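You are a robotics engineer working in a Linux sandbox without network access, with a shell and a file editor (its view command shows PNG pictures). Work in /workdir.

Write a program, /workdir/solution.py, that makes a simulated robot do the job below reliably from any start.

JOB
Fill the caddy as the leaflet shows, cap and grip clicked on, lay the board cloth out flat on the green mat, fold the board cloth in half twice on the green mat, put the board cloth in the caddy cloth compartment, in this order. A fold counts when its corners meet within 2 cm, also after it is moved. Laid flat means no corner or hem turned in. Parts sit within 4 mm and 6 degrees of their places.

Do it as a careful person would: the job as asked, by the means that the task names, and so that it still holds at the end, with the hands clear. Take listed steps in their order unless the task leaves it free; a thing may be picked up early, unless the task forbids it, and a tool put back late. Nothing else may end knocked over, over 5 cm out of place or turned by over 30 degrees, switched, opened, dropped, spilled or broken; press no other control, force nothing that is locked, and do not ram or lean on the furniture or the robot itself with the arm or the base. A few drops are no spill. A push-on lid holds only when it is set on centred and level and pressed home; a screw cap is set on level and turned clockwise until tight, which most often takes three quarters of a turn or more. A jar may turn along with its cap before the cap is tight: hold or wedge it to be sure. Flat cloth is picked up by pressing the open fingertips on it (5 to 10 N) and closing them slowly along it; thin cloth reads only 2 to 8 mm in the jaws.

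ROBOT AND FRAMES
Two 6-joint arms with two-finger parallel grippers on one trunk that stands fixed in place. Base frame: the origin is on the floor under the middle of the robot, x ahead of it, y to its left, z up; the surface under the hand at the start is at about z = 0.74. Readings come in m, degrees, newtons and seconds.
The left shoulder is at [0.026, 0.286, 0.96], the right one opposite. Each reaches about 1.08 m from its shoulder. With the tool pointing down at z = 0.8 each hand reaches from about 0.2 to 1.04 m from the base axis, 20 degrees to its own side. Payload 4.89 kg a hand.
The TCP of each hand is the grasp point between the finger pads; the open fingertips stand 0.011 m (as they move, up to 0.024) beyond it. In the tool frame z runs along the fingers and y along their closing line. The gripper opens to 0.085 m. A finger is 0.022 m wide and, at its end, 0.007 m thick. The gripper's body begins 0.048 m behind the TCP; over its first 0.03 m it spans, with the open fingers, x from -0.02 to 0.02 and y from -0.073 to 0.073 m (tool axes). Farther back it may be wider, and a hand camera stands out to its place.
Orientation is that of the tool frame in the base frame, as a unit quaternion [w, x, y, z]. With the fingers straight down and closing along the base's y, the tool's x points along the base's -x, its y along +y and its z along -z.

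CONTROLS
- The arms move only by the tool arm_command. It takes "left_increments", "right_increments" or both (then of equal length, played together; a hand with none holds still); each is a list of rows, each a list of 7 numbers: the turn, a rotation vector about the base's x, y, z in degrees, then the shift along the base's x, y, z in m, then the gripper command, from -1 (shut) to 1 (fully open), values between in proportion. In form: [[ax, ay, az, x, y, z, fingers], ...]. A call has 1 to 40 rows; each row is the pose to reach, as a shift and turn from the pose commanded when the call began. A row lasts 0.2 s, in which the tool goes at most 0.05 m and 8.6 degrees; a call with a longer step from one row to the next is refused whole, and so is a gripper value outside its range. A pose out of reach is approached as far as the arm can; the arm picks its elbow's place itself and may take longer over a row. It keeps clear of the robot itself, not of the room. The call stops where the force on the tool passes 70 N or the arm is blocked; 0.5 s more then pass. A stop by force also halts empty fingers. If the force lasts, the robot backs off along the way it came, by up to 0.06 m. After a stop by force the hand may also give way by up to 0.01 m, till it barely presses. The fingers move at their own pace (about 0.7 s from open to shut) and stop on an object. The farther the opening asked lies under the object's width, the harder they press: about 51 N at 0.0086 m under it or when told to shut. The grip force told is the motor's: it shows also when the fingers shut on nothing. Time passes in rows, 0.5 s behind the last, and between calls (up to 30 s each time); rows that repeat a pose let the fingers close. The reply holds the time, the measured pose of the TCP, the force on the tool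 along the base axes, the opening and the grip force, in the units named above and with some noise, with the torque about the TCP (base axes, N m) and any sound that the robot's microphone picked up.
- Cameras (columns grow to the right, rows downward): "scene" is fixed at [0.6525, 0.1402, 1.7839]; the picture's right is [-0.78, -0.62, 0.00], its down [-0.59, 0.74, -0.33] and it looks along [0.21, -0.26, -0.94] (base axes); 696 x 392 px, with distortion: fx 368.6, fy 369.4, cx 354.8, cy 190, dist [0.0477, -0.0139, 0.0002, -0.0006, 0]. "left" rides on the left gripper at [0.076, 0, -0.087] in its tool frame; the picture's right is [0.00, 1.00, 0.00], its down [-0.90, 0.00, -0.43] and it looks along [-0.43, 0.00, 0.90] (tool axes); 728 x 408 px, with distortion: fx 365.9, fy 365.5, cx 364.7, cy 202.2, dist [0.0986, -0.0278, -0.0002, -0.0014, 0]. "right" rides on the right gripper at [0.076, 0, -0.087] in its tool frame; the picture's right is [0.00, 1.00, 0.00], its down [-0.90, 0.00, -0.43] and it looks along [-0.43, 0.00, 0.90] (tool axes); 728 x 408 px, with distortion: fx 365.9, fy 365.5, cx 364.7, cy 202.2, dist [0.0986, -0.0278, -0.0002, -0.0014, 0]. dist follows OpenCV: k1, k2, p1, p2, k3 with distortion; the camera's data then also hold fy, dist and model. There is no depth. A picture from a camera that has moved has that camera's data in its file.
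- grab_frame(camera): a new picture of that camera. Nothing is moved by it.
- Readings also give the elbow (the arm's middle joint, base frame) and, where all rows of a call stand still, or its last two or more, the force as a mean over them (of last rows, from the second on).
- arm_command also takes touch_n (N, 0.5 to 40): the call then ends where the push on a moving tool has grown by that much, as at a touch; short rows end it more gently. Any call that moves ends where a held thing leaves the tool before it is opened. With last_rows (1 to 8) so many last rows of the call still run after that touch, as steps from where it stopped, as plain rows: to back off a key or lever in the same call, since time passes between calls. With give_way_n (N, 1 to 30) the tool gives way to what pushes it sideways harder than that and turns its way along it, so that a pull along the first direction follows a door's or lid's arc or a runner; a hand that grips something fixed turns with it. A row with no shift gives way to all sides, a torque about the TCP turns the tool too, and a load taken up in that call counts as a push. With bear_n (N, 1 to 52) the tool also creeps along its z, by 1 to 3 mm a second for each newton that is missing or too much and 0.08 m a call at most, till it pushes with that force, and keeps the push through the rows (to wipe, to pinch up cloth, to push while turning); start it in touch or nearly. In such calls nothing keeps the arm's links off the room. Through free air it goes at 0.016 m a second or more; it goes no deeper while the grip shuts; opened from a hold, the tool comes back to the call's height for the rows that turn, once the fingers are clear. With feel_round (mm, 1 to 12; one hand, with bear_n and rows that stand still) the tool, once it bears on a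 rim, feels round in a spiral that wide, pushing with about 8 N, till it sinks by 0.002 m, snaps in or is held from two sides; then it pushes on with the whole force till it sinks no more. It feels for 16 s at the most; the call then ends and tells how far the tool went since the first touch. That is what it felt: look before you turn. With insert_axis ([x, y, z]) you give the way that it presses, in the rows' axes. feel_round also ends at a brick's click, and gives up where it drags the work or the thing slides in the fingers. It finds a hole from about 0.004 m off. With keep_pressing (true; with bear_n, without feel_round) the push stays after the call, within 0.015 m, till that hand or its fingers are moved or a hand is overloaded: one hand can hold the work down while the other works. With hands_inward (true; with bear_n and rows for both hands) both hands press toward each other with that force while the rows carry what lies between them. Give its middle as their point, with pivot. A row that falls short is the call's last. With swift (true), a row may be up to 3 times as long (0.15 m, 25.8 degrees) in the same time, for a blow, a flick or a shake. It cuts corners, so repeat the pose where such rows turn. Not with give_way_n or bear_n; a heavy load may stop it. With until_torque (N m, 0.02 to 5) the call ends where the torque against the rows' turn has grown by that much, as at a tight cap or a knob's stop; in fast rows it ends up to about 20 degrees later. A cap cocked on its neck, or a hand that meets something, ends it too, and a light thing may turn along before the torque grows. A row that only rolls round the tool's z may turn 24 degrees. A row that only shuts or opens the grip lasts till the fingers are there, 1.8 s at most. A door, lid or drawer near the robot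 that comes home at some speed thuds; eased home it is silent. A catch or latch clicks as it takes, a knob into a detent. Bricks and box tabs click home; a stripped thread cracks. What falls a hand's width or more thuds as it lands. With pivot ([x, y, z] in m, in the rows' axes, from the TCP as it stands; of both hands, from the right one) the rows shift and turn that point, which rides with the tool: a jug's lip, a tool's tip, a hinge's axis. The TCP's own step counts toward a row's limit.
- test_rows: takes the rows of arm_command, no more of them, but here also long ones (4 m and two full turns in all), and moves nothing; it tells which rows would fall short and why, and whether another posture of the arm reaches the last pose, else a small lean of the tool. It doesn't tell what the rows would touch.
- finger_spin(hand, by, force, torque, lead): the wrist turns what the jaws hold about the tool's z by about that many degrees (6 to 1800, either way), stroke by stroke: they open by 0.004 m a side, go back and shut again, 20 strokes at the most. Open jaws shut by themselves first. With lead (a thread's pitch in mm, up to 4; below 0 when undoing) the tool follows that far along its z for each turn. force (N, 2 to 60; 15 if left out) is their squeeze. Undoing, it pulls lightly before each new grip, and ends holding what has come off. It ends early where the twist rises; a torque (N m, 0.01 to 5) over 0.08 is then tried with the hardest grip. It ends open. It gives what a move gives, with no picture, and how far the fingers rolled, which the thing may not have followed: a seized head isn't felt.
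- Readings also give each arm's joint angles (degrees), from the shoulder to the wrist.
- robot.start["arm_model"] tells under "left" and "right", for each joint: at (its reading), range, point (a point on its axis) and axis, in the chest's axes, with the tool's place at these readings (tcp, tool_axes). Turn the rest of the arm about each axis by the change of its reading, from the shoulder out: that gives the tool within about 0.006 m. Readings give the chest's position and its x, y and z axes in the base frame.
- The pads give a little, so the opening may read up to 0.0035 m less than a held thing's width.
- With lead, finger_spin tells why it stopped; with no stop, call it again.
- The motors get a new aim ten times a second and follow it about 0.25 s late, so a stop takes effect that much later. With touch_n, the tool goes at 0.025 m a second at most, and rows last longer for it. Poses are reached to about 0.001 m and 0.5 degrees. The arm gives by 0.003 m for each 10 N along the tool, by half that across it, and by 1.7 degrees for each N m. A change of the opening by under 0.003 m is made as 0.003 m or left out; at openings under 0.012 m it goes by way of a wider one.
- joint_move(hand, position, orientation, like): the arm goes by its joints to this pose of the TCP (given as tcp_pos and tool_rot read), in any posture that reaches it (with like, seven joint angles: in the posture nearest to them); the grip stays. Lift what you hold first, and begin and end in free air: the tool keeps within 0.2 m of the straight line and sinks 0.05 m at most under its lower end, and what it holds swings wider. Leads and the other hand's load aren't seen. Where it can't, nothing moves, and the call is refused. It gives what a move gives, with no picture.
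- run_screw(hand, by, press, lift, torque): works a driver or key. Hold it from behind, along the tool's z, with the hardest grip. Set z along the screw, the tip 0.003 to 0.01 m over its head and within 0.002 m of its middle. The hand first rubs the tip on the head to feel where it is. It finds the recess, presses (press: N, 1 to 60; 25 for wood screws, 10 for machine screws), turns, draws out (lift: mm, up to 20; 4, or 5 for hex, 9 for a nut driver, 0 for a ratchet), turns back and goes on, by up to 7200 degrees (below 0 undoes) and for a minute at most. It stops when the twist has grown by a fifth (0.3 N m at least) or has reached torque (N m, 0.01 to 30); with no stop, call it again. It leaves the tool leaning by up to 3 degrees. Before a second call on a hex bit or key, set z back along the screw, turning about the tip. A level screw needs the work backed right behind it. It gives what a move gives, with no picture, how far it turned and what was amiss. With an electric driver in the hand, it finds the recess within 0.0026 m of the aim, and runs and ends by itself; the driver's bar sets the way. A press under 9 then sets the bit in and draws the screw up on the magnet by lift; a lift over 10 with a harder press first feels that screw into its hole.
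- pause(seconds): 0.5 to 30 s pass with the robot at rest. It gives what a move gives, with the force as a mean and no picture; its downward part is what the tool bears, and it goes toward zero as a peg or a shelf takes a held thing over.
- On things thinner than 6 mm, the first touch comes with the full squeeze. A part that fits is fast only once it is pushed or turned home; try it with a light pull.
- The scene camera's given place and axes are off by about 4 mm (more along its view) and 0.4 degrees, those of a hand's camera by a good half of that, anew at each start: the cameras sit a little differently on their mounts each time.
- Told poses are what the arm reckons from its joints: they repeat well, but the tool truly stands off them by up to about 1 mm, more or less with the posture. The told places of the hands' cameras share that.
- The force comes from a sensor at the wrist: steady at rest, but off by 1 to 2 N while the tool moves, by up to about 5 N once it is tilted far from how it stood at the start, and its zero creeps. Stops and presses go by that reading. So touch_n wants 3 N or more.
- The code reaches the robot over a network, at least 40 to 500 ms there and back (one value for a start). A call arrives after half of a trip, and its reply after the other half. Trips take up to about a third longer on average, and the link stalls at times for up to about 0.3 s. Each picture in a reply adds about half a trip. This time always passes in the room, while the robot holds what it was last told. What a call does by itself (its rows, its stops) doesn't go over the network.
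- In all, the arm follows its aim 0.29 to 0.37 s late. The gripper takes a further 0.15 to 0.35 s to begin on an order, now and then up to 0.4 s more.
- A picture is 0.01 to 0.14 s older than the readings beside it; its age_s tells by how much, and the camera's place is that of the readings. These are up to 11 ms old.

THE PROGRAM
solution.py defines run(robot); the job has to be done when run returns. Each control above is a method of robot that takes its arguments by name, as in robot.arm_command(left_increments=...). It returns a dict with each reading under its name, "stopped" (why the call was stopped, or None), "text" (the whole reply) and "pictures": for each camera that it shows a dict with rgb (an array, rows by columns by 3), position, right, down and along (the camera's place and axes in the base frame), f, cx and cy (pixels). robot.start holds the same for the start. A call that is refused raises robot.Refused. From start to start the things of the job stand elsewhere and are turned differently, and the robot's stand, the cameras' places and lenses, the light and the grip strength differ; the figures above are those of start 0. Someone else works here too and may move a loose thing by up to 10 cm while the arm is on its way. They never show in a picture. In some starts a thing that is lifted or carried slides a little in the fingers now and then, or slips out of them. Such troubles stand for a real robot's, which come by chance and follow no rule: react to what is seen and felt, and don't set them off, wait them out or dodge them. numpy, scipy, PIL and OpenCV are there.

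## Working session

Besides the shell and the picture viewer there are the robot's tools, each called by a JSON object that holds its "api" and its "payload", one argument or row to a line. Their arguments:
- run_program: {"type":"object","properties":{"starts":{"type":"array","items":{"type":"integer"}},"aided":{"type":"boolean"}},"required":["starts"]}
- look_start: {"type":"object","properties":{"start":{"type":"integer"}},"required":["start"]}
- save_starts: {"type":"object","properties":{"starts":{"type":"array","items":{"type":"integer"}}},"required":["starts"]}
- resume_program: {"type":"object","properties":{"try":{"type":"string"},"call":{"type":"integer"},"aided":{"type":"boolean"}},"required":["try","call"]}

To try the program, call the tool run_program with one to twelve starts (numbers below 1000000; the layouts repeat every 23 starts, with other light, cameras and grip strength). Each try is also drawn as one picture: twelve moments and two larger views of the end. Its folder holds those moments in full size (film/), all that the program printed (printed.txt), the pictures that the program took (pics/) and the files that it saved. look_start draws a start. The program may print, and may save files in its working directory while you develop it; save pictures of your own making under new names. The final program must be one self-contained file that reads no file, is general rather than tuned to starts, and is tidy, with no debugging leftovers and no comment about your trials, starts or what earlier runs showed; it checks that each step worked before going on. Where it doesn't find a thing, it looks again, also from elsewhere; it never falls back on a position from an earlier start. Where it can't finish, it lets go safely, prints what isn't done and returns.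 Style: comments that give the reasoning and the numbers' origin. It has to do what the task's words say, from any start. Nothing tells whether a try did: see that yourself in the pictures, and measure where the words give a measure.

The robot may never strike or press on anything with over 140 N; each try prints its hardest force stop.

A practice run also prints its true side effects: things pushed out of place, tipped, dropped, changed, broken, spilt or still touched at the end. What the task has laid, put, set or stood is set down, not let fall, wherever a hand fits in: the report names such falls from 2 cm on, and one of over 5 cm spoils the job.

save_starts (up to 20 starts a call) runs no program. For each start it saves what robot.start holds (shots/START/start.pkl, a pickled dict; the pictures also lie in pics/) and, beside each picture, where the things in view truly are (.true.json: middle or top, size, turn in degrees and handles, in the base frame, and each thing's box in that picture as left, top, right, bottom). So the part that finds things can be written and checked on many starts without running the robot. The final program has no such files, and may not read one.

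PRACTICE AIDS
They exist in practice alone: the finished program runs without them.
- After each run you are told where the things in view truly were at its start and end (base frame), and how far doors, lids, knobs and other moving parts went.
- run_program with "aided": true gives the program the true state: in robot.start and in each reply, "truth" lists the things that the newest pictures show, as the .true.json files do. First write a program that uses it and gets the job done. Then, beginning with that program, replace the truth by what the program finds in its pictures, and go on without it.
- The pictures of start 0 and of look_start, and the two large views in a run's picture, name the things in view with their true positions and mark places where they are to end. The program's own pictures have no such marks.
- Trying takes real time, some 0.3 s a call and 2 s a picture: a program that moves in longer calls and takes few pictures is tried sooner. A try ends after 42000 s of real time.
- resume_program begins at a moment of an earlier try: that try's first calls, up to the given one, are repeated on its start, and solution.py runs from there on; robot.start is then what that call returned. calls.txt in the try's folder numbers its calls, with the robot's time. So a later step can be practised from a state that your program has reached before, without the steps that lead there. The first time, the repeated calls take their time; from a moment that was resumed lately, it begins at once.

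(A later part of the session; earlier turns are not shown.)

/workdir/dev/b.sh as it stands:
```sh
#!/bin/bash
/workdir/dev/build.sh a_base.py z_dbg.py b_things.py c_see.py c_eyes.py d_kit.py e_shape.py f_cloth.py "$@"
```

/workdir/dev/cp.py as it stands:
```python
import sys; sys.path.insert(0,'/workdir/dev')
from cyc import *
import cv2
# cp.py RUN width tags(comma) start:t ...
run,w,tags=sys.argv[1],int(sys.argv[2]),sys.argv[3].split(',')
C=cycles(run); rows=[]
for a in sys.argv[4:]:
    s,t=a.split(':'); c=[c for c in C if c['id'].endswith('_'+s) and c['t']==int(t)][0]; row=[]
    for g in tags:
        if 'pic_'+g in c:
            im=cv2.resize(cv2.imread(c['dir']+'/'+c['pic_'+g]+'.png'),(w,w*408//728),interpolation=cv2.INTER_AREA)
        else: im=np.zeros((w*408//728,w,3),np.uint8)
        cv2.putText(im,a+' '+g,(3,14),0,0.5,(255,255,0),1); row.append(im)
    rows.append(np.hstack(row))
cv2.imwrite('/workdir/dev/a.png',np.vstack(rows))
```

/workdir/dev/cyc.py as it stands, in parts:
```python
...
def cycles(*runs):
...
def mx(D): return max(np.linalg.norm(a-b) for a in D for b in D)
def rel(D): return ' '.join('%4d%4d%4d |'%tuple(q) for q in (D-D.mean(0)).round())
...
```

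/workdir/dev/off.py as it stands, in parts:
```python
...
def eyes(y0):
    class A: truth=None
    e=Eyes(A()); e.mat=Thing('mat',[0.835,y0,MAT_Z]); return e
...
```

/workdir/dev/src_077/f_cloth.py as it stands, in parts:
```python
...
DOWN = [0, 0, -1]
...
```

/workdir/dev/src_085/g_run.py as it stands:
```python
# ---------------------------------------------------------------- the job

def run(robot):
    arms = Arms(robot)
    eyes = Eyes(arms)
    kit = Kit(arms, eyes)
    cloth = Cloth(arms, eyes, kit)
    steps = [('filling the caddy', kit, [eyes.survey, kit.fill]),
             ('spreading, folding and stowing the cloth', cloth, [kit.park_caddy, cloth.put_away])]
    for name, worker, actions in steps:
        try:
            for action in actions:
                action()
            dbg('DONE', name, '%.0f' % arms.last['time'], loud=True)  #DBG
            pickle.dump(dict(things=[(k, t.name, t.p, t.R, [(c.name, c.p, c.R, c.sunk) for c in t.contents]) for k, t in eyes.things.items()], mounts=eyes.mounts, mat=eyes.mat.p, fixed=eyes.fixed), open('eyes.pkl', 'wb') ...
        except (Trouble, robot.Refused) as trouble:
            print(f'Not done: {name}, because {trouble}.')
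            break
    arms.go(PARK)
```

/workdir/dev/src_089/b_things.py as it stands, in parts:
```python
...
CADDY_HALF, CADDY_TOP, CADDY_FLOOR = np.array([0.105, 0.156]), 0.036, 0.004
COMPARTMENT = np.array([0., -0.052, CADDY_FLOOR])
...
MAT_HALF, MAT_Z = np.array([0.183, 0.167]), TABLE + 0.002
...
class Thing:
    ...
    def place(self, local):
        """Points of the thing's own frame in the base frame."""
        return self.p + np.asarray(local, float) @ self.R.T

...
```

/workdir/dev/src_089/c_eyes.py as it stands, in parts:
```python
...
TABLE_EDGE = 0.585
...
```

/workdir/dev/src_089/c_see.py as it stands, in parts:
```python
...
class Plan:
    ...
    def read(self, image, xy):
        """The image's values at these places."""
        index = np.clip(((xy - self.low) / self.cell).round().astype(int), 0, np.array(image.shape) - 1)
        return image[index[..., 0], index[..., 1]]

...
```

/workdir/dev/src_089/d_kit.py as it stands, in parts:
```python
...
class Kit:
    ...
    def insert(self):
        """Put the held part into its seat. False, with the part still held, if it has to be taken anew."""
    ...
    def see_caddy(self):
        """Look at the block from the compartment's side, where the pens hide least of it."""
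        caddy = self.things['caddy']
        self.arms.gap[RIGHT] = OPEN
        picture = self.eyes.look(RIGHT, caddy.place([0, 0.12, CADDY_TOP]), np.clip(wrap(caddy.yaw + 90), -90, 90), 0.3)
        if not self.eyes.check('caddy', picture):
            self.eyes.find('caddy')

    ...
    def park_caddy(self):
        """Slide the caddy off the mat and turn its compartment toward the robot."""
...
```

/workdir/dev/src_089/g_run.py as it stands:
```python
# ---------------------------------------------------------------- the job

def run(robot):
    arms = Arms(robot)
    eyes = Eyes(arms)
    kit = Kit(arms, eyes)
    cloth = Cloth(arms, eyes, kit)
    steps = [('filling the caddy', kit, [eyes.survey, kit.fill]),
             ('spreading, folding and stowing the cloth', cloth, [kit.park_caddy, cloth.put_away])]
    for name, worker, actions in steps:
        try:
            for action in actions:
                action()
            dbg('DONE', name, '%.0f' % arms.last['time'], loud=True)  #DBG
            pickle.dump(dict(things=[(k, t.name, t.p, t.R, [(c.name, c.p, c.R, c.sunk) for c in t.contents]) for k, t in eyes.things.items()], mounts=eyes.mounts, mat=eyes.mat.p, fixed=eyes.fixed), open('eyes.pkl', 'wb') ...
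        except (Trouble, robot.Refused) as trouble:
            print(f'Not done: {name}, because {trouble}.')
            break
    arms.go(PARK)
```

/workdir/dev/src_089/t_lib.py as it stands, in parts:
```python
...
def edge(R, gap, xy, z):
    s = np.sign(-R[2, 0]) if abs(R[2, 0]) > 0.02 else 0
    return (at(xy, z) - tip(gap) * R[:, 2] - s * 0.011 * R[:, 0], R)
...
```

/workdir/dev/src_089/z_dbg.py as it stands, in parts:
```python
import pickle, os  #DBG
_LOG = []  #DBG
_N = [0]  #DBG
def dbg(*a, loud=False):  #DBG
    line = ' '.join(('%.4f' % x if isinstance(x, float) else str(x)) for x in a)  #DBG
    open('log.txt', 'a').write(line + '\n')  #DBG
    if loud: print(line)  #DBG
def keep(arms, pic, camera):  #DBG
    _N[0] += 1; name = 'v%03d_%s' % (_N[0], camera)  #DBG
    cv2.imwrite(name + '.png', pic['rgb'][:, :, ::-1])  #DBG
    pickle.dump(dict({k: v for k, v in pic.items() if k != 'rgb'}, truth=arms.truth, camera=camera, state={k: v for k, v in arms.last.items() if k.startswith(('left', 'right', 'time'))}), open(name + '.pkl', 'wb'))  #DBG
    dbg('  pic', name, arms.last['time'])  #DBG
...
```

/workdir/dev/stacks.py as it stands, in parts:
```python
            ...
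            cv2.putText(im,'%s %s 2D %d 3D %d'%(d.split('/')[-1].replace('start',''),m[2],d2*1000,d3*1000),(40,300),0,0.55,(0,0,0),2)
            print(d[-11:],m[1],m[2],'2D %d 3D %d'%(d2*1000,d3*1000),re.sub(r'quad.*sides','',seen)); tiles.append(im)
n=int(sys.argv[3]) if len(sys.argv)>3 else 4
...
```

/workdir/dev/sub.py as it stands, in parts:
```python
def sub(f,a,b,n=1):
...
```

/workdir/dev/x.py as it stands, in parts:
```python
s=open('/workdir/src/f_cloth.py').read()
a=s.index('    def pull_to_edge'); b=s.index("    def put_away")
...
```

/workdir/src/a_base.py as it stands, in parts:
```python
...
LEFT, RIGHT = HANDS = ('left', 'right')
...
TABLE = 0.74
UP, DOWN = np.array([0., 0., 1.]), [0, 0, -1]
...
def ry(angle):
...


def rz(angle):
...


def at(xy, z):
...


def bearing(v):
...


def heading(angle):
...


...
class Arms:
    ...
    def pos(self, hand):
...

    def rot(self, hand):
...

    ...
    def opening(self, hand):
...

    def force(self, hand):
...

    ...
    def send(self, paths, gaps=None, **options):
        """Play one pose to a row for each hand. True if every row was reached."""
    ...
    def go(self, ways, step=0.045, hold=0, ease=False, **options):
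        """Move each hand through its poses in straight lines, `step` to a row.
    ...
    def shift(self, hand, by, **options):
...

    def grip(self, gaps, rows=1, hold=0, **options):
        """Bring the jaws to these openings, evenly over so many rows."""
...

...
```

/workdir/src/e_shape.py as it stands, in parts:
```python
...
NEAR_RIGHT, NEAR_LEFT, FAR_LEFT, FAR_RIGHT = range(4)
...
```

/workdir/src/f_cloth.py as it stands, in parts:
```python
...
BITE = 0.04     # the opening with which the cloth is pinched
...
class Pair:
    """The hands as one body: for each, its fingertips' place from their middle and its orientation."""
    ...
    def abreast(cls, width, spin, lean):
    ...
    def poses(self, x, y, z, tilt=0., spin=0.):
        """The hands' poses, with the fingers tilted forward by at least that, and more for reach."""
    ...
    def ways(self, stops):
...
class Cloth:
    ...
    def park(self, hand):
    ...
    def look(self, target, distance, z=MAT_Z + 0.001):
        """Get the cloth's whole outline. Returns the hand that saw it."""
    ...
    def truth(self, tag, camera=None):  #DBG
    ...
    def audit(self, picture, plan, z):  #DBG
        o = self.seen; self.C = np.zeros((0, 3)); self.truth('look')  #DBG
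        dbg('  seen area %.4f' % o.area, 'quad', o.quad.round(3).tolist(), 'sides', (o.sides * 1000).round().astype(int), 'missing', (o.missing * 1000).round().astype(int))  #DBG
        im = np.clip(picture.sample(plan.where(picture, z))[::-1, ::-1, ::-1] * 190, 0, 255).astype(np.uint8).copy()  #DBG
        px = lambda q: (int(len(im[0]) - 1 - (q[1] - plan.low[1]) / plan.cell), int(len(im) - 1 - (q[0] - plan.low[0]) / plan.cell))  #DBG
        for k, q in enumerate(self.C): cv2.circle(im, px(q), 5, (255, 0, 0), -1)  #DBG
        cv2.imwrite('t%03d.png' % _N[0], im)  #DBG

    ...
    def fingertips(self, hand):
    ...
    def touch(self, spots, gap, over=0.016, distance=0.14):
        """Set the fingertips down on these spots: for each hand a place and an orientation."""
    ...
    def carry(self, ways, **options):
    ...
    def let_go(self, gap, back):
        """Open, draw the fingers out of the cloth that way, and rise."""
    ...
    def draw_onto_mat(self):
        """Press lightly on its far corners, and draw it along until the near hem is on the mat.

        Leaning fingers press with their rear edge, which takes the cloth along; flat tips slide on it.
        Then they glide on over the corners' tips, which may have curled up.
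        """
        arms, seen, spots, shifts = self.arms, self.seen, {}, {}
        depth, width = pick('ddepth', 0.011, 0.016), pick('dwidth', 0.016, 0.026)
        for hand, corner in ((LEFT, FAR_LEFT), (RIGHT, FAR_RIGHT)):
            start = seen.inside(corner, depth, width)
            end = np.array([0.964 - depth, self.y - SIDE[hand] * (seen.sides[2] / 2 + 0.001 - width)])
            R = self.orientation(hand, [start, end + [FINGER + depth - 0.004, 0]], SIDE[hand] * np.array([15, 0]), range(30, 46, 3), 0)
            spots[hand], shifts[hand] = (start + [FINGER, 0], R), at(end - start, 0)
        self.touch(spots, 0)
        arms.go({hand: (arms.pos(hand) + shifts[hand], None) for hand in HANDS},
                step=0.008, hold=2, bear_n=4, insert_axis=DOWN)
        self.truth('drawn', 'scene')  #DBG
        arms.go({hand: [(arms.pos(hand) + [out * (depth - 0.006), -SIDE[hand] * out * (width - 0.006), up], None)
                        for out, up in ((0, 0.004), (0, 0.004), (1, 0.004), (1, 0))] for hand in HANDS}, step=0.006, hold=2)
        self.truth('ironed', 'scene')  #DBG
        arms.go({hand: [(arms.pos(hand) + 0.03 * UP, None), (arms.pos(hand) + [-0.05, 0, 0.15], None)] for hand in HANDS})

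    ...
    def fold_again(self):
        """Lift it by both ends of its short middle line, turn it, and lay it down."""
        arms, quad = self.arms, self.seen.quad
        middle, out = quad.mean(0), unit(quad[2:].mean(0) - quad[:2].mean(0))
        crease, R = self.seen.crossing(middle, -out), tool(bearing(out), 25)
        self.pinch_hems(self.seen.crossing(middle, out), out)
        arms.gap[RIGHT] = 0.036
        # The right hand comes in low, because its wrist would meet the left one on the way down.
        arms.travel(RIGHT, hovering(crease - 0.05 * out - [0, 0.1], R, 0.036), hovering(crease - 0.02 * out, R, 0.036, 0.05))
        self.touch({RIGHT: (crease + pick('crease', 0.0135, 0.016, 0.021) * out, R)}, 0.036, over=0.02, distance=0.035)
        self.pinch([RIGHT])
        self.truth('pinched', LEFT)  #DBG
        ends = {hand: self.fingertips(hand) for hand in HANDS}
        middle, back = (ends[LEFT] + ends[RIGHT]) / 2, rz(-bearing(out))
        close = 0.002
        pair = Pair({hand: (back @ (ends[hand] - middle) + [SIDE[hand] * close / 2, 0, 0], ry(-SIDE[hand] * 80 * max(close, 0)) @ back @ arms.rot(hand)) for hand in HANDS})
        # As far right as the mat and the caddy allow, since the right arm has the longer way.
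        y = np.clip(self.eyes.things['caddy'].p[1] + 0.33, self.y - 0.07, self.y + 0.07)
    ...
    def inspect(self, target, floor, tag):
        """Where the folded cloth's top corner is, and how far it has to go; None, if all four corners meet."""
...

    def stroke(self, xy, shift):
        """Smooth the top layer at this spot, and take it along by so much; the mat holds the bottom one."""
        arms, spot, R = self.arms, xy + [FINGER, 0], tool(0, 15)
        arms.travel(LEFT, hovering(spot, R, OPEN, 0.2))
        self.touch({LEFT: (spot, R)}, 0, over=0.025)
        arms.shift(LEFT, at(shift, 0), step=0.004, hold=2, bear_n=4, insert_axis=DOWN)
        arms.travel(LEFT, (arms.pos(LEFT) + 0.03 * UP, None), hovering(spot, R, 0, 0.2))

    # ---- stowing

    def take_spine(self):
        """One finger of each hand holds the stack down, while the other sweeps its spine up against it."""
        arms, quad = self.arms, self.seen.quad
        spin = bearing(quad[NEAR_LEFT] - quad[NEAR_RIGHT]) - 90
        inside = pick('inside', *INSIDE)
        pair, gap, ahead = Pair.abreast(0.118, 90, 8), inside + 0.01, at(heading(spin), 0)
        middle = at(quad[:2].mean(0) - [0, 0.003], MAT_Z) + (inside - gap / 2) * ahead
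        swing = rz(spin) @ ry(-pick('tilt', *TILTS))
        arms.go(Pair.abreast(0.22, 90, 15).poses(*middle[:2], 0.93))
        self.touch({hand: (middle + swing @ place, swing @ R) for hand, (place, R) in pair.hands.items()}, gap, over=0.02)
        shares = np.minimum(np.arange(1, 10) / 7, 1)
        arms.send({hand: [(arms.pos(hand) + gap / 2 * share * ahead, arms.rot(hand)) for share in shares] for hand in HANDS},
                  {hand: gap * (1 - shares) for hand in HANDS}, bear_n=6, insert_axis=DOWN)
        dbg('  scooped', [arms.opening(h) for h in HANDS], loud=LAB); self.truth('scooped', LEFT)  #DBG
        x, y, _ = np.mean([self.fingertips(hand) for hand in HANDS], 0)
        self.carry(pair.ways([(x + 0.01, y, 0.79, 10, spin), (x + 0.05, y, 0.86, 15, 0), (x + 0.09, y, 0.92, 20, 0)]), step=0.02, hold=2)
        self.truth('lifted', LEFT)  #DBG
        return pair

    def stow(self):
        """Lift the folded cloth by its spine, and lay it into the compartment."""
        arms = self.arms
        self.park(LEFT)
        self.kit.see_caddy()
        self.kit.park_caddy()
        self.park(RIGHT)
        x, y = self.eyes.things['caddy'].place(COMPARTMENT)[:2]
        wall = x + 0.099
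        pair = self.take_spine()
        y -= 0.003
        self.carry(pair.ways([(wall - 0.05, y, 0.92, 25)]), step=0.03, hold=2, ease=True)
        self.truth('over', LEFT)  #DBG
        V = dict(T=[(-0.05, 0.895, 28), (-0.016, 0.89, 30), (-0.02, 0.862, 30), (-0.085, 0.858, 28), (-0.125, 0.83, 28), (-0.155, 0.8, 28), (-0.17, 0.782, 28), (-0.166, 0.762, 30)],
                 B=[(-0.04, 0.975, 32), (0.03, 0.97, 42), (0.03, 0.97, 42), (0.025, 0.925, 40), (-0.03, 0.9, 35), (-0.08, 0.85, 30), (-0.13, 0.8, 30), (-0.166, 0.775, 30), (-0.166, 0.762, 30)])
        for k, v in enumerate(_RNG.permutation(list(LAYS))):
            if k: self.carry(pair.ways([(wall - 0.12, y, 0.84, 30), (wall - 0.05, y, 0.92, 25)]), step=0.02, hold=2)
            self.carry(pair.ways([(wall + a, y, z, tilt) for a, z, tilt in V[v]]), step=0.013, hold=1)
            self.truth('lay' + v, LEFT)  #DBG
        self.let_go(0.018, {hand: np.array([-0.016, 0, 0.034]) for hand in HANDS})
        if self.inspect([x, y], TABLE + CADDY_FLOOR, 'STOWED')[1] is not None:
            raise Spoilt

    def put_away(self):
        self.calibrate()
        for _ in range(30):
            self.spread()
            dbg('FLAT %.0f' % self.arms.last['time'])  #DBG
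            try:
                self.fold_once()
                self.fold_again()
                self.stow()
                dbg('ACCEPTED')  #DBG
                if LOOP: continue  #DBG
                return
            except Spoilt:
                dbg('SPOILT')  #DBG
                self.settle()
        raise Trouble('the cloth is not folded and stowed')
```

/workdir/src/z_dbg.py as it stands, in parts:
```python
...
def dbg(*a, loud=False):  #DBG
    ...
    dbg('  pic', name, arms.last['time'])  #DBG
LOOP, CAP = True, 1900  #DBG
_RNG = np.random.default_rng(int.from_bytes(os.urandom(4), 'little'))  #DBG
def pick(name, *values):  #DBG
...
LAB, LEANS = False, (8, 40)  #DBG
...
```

View /workdir/dev/a.png

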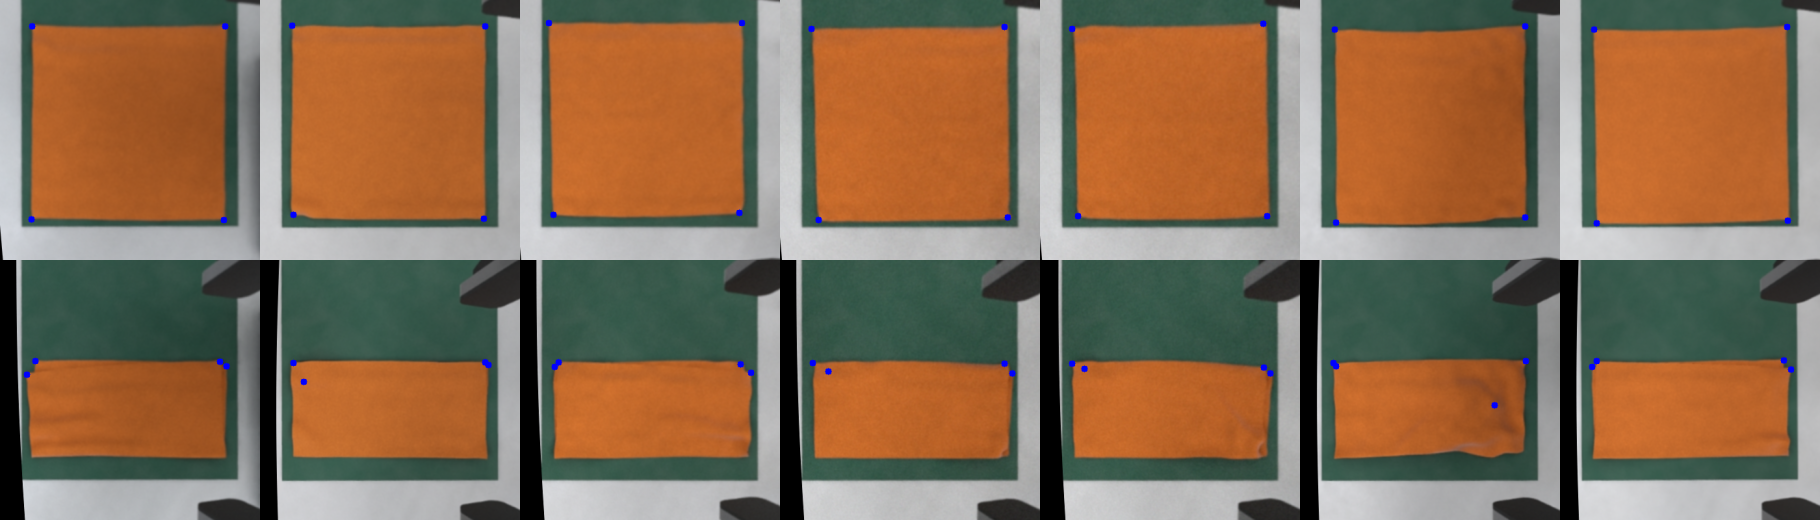

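```bash
cd /workdir; python3 - <<'E'
import sys; sys.path.insert(0,'/workdir/dev')
from cyc import *
for c in cycles('086'):
    if 'over' in c and mx(c['edge'])<22:
        l=[k for k in c if k.startswith('lay')][0]
        print(c['id'][4:],'faces',rel(c['faces']-c['edge']),' over',rel(c['over']),c['over'].mean(0).round(),l,c[l].mean(0).round()[0], 'rel',rel(c['STOWED']-c[l]) if 0 else '')
E
grep -A12 "^FLAT 926" runs/091_start95/log.txt | head -0; grep -E "PICK dd|PICK dw|seen area" runs/091_start95/log.txt | sed -E 's/quad.*sides/sides/' | tail -26 | paste -sd' ' | sed 's/  seen area/\n/g'
```

```text
72 faces    0   0   0 |    0   0   0 |    0   0   0 |    0   0   0 |  over  -24 -12  -1 |   -1  -2  -5 |    3   6  -1 |   23   8   8 | [ 758. -122.  796.] layB 765.0 rel 
78 faces   -1   0   0 |    0  -1   0 |    0   0   0 |    0   0   0 |  over  -17  -2  -1 |    1   0  -1 |    2   3  -4 |   14   0   5 | [ 758. -226.  796.] layB 764.0 rel 
79 faces    0   1   0 |    0   0   0 |    0   0   0 |    0   0   0 |  over   -5  -6   0 |   -1  -3  -8 |    6  11   0 |    1  -1   8 | [ 765. -241.  798.] layC 763.0 rel 
79 faces    0   0   0 |    0  -1   0 |    0   0   1 |   -1   0   0 |  over   -1  -7  -2 |   -6  -2  -3 |   -1  10  -3 |    9  -1   7 | [ 758. -221.  793.] layB 766.0 rel 
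80 faces    0   0   0 |    0   0   0 |    0   0   0 |   -1   2   0 |  over   -2   2   2 |   -1  -1  -4 |    1   6   0 |    1  -6   2 | [ 765. -227.  802.] layC 759.0 rel 
80 faces    0   0   0 |    1   0   0 |    0   0   0 |    0   0   0 |  over   -6   3  -2 |    0   1  -2 |    1   2  -2 |    6  -6   6 | [ 761. -231.  792.] layB 769.0 rel 
80 faces   -1   0   0 |    1   0   0 |    0   0  -1 |   -1   0   0 |  over   -8   0  -1 |   -8  -4  -3 |    6   2  -1 |   10   2   6 | [ 760. -226.  795.] layB 766.0 rel 
81 faces    0   0   0 |    0  -1   0 |    1   0   0 |    0   0  -1 |  over  -28 -10   0 |   -2   4  -4 |    8   6   0 |   22  -1   6 | [ 755. -231.  800.] layB 762.0 rel 
81 faces   -1   1   0 |    0   0   0 |    0  -1   0 |    0  -1   0 |  over  -12  -4  -1 |   -4   4  -1 |   10   7  -2 |    8  -6   5 | [ 756. -226.  808.] layC 751.0 rel 
81 faces   -1   1   0 |    0  -1   0 |    0   0   0 |    0   0  -1 |  over  -24  -1  -1 |    1  -2  -1 |    4   3  -4 |   19   0   7 | [ 762. -239.  795.] layC 764.0 rel 
81 faces    0   0  -1 |    0   0   0 |    0   0   1 |    0   0   1 |  over   -3   0   4 |    0   4  -8 |   -1  -6  -6 |    5   2  10 | [ 764. -236.  786.] layC 763.0 rel 
82 faces   -2   1   0 |    0   0   0 |    0   0   0 |    0   0   0 |  over  -29  -5  -1 |   -1   1  -5 |    8   3  -2 |   23   1   7 | [ 759. -223.  796.] layB 766.0 rel 
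89 faces   -2   0   1 |    0  -1   0 |    1   0   0 |    1   1   0 |  over  -14   0  -2 |    2   4  -5 |   10 -10   0 |    3   6   6 | [ 764. -222.  795.] layB 757.0 rel 
PICK dwidth 0.0260 
 0.0825 sides [296 280 289 282] missing [4 4 4 2] 
 0.0824 sides [296 280 289 281] missing [4 4 4 1] 
 0.0633 sides [289 218 293 219] missing [15  1  4  4] 
 0.0636 sides [289 219 293 219] missing [3 1 5 4] PICK ddepth 0.0160 PICK dwidth 0.0160 
 0.0825 sides [295 280 292 281] missing [4 5 4 2] 
 0.0822 sides [294 280 291 280] missing [4 4 4 1] 
 0.0635 sides [291 218 294 219] missing [13  1  4  4] 
 0.0639 sides [291 218 294 220] missing [2 1 4 4] PICK ddepth 0.0110 PICK dwidth 0.0260 
 0.0837 sides [296 285 291 283] missing [4 5 1 1] 
 0.0635 sides [290 218 294 218] missing [14  1  3  3] 
 0.0640 sides [291 218 293 219] missing [3 1 3 2] PICK ddepth 0.0110 PICK dwidth 0.0260 
 0.0834 sides [295 287 291 280] missing [4 5 2 1] 
 0.0833 sides [295 287 290 280] missing [4 5 2 1] 
 0.0636 sides [292 219 293 218] missing [17  1  4  3] 
 0.0640 sides [292 220 293 219] missing [2 1 3 3] PICK ddepth 0.0110 PICK dwidth 0.0160 
 0.0844 sides [295 284 293 288] missing [3 5 2 1] 
 0.0311 sides [255 157 144 108] missing [14 23  5  3]
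```

```bash
cd /workdir; cp -r src dev/src_091; python3 - <<'E'
import sys; sys.path.insert(0,'dev')
from sub import sub
s=open('src/f_cloth.py').read()
a=s.index('    def stroke(self'); b=s.index('    def put_away')
s=s[:a]+'''    # ---- stowing

    def pull_to_edge(self):
        """Pull the folded cloth by its spine until that stands out over the table's edge.

        One finger of each hand holds the stack down, while the other sweeps the spine up against it.
        That catches the layers unevenly: it is good for pulling, but lifted so they would shift.
        """
        arms, quad = self.arms, self.seen.quad
        spin = bearing(quad[NEAR_LEFT] - quad[NEAR_RIGHT]) - 90
        inside, tilt = pick('inside', 0.018, 0.022), pick('tilt', 2, 7)
        pair, gap, ahead = Pair.abreast(0.118, 90, 8), inside + 0.01, at(heading(spin), 0)
        middle, swing = at(quad[:2].mean(0) - [0, 0.004], MAT_Z) + (inside - gap / 2) * ahead, rz(spin) @ ry(-tilt)
        arms.go(Pair.abreast(0.22, 90, 15).poses(*middle[:2], 0.93))
        self.touch({hand: (middle + swing @ place, swing @ R) for hand, (place, R) in pair.hands.items()}, gap, over=0.02)
        shares = np.minimum(np.arange(1, 10) / 7, 1)
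        arms.send({hand: [(arms.pos(hand) + (gap / 2 + 0.004) * share * ahead, arms.rot(hand)) for share in shares] for hand in HANDS},
                  {hand: gap * (1 - shares) for hand in HANDS}, bear_n=4, insert_axis=DOWN)
        dbg('  scooped', [arms.opening(h) for h in HANDS], loud=LAB); self.truth('scooped', LEFT)  #DBG
        x, y, z = np.mean([self.fingertips(hand) for hand in HANDS], 0)
        self.carry(pair.ways([(x, y, z + 0.004, tilt, spin), (TABLE_EDGE - 0.011, y, z + 0.002, tilt)]), step=0.012, hold=1)
        self.truth('pulled', LEFT)  #DBG
        shares = np.minimum(np.arange(1, 8) / 5, 1)
        arms.send({hand: [(arms.pos(hand) - [0.003 * share, 0, 0], arms.rot(hand)) for share in shares] for hand in HANDS},
                  {hand: BITE * shares for hand in HANDS})
        arms.go({hand: (arms.pos(hand) + 0.12 * UP, None) for hand in HANDS})
        self.look([0.62, y], 0.3, TABLE + 0.003)
        dbg('EDGE', np.round(self.truth('edge') or [], 3)[-1:], self.seen.quad[:2].round(3).tolist())  #DBG

    def take_spine(self, pair, y):
        """Come at the overhanging spine from behind, raise it on the lower fingers, and close on all four layers."""
        arms, x = self.arms, TABLE_EDGE - 0.005
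        arms.gap.update({LEFT: 0.05, RIGHT: 0.05})
        arms.go(Pair.abreast(0.22, 90, 11).poses(0.56, y, 0.95, 40))
        arms.go(pair.ways([(0.53, y, 0.8, 65), (0.53, y, 0.745, 65), (x, y, 0.743, 65)]), step=0.025, hold=1)
        arms.grip({LEFT: 0.013, RIGHT: 0.013}, rows=4, hold=1)
        arms.go(pair.poses(x + 0.006, y, 0.758, 35), step=0.01, hold=1)
        arms.grip({LEFT: 0, RIGHT: 0}, rows=5, hold=2)
        self.truth('faces', LEFT)  #DBG
        dbg('  faces', [arms.opening(h) for h in HANDS], [arms.force(h) for h in HANDS])  #DBG
        self.carry(pair.ways([(0.59, y, 0.78, 35), (0.63, y, 0.85, 30), (0.68, y, 0.92, 20)]), step=0.02, hold=2)

    def stow(self):
        """Lift the folded cloth by its spine, and lay it into the compartment."""
        self.pull_to_edge()
        self.park(LEFT)
        self.kit.see_caddy()
        self.kit.park_caddy()
        self.park(RIGHT)
        pair = Pair.abreast(0.118, 90, 11)
        self.take_spine(pair, self.seen.quad[:2, 1].mean() - 0.005)
        x, y = self.eyes.things['caddy'].place(COMPARTMENT)[:2] - [0, 0.005]
        wall = x + 0.099
        self.carry(pair.poses(wall - 0.05, y, 0.92, 25), step=0.03, hold=2, ease=True)
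        self.truth('over', LEFT)  #DBG
        low = pick('low', 0.0, 0.008)
        self.carry(pair.ways([(wall - back, y, z, tilt) for back, z, tilt in [
            (0.05, 0.888, 28), (0.016, 0.884 - low, 30), (0.02, 0.855 - low, 30), (0.08, 0.851 - low, 28), (0.118, 0.825 - low / 2, 28),
            (0.147, 0.797, 28), (0.161, 0.78, 28), (0.157, 0.762, 32)]]), step=0.013, hold=1)
        self.truth('layT', LEFT)  #DBG
        self.let_go(0.018, {hand: np.array([-0.017, 0, 0.034]) for hand in HANDS})
        if self.inspect([x, y], TABLE + CADDY_FLOOR, 'STOWED')[1] is not None:
            raise Spoilt

'''+s[b:]
open('src/f_cloth.py','w').write(s)
sub('f_cloth.py',"depth, width = pick('ddepth', 0.011, 0.016), pick('dwidth', 0.016, 0.026)","depth, width = 0.011, 0.02")
sub('z_dbg.py',"(8, 40)","(40,)")
sub('z_dbg.py',"True, 1900","True, 1500")
E
dev/b.sh g_run.py; grep -B14 -A3 "^LOST" runs/091_start104/log.txt | cut -c1-260 | head -24;  grep -B14 -A3 "^LOST" runs/091_start99/log.txt | cut -c1-260 | tail -18; python3 dev/cp.py 091 400 bared,ridge,astride,pinched 104:555 99:1666 94:701 100:631
```

```text
2288 ../solution.py
  ridge 0.0015
  pic v082_left 627.9000
TRUE ridge 628 [[0.844, 0.188, 0.751], [0.847, 0.187, 0.743], [0.842, -0.078, 0.743], [0.845, -0.073, 0.747]] open 0.4900 top 0.7650 pairs [7, 9, 260, 261, 265, 266]
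  pic v083_left 634.6000
TRUE astride 635 [[0.841, 0.192, 0.749], [0.847, 0.187, 0.743], [0.842, -0.078, 0.743], [0.844, -0.072, 0.747]] open 0.4900 top 0.7620 pairs [7, 10, 259, 264, 265, 270]
  regrip 0.0037 [ 0.   -0.57  0.38]
  pic v084_left 642.2000
TRUE regrip 642 [[0.843, 0.189, 0.75], [0.846, 0.187, 0.743], [0.843, -0.075, 0.743], [0.846, -0.069, 0.745]] open 0.4800 top 0.7610 pairs [7, 8, 256, 258, 262, 264]
PICK crease 0.0135
  pinched [('right', [0.7058, 0.058, 0.7478], 0.0071)]
  pinched [('right', [0.706, 0.0578, 0.748], 0.0071)]
  pic v085_left 660.1000
TRUE pinched 660 [[0.835, 0.189, 0.75], [0.842, 0.189, 0.743], [0.84, -0.076, 0.743], [0.834, -0.07, 0.746]] open 0.4500 top 0.7620 pairs [9, 10, 259, 259, 265, 265]
   ! 664.2000 stopped in row 3 (right hand): the held thing left the tool; the commanded pose is now the measured one
LOST [0.0037, 0.0] stopped in row 3 (right hand): the held thing left the tool; the commanded pose is now the measured one
SPOILT
   ! 667.7000 right hand out of reach, approached as far as the arm can: row 5 (row 5: the arm would meet the other arm; short by 0.006 m and 0.0 degrees)
  pic v086_left 695.3000
--
  pic v144_left 1518.3000
TRUE look 1518 [[0.781, 0.222, 0.743], [0.661, 0.023, 0.759], [0.73, 0.181, 0.751], [0.882, 0.266, 0.741]] open 0.3900 top 0.7870 pairs [66, 110, 173, 174, 233, 329]
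  seen area 0.0327 quad [[0.677, 0.143], [0.775, 0.251], [0.955, 0.249], [0.658, -0.006]] sides [146 180 392 150] missing [ 1  7 69 10]
hem 1.6 [[0.888, 0.212], [0.691, 0.002]] [True, True]
HANG 0.2450
  ridge 0.0052
  pic v169_left 1722.7000
TRUE ridge 1723 [[0.842, -0.024, 0.744], [0.842, -0.021, 0.743], [0.839, 0.242, 0.743], [0.841, 0.237, 0.745]] open 0.4800 top 0.7640 pairs [3, 6, 258, 261, 263, 266]
  pic v170_left 1728.8000
TRUE astride 1729 [[0.842, -0.025, 0.743], [0.842, -0.021, 0.743], [0.839, 0.242, 0.744], [0.842, 0.237, 0.746]] open 0.4800 top 0.7630 pairs [4, 6, 258, 262, 263, 267]
  regrip 0.0035 [0.36 0.01 1.22]
  pic v171_left 1741.2000
TRUE regrip 1741 [[0.841, -0.024, 0.743], [0.842, -0.021, 0.743], [0.84, 0.239, 0.744], [0.842, 0.234, 0.746]] open 0.4700 top 0.7630 pairs [3, 6, 255, 258, 260, 263]
PICK crease 0.0160
  pinched [('right', [0.7037, 0.1071, 0.7494], 0.0064)]
  pinched [('right', [0.7037, 0.1065, 0.7493], 0.0064)]
  pic v172_left 1759.1000
TRUE pinched 1759 [[0.833, -0.023, 0.745], [0.84, -0.022, 0.743], [0.837, 0.239, 0.744], [0.832, 0.234, 0.745]] open 0.4600 top 0.7650 pairs [7, 7, 256, 257, 261, 262]
   ! 1763.9000 stopped in row 7 (right hand): the held thing left the tool; the commanded pose is now the measured one
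LOST [0.0035, 0.0] stopped in row 7 (right hand): the held thing left the tool; the commanded pose is now the measured one
SPOILT
  pic v173_left 1793.4000
TRUE look 1793 [[0.689, 0.142, 0.743], [0.701, 0.139, 0.743], [0.721, 0.116, 0.743], [0.735, 0.09, 0.743]] open 0.2100 top 0.7790 pairs [12, 30, 30, 41, 60, 69]
```

View /workdir/dev/a.png

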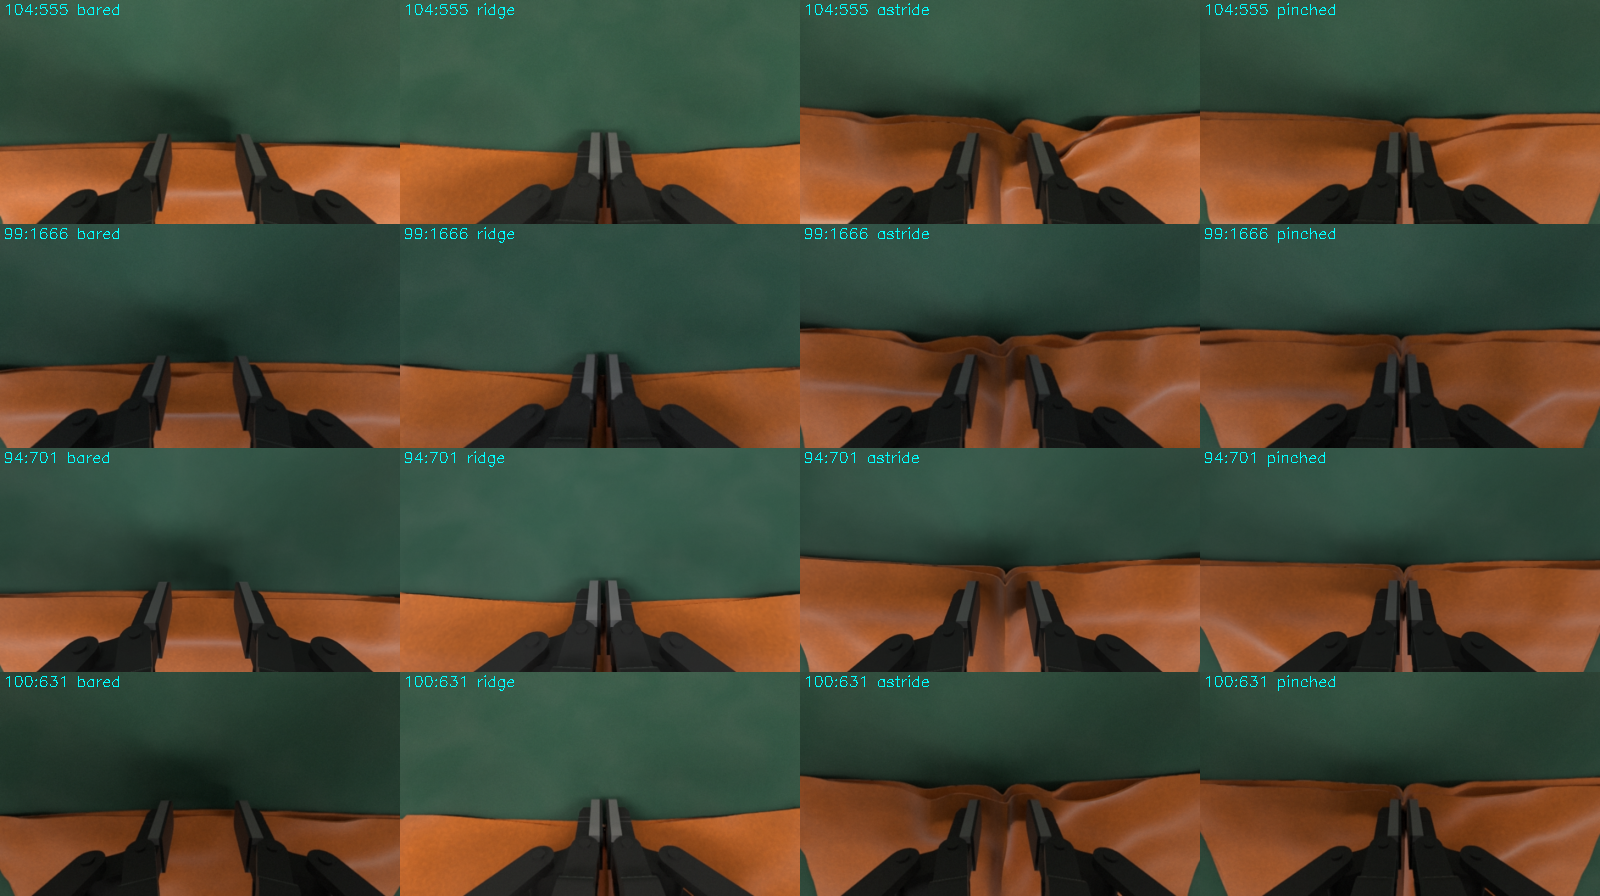

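```bash
cd /workdir; python3 - <<'E'
import sys; sys.path.insert(0,'dev')
from sub import sub
sub('f_cloth.py',"pick('crease', 0.0135, 0.016, 0.021)","0.021")
E
dev/b.sh g_run.py; python3 -m pyflakes solution.py 2>/dev/null | head
```

```text
2288 ../solution.py
```

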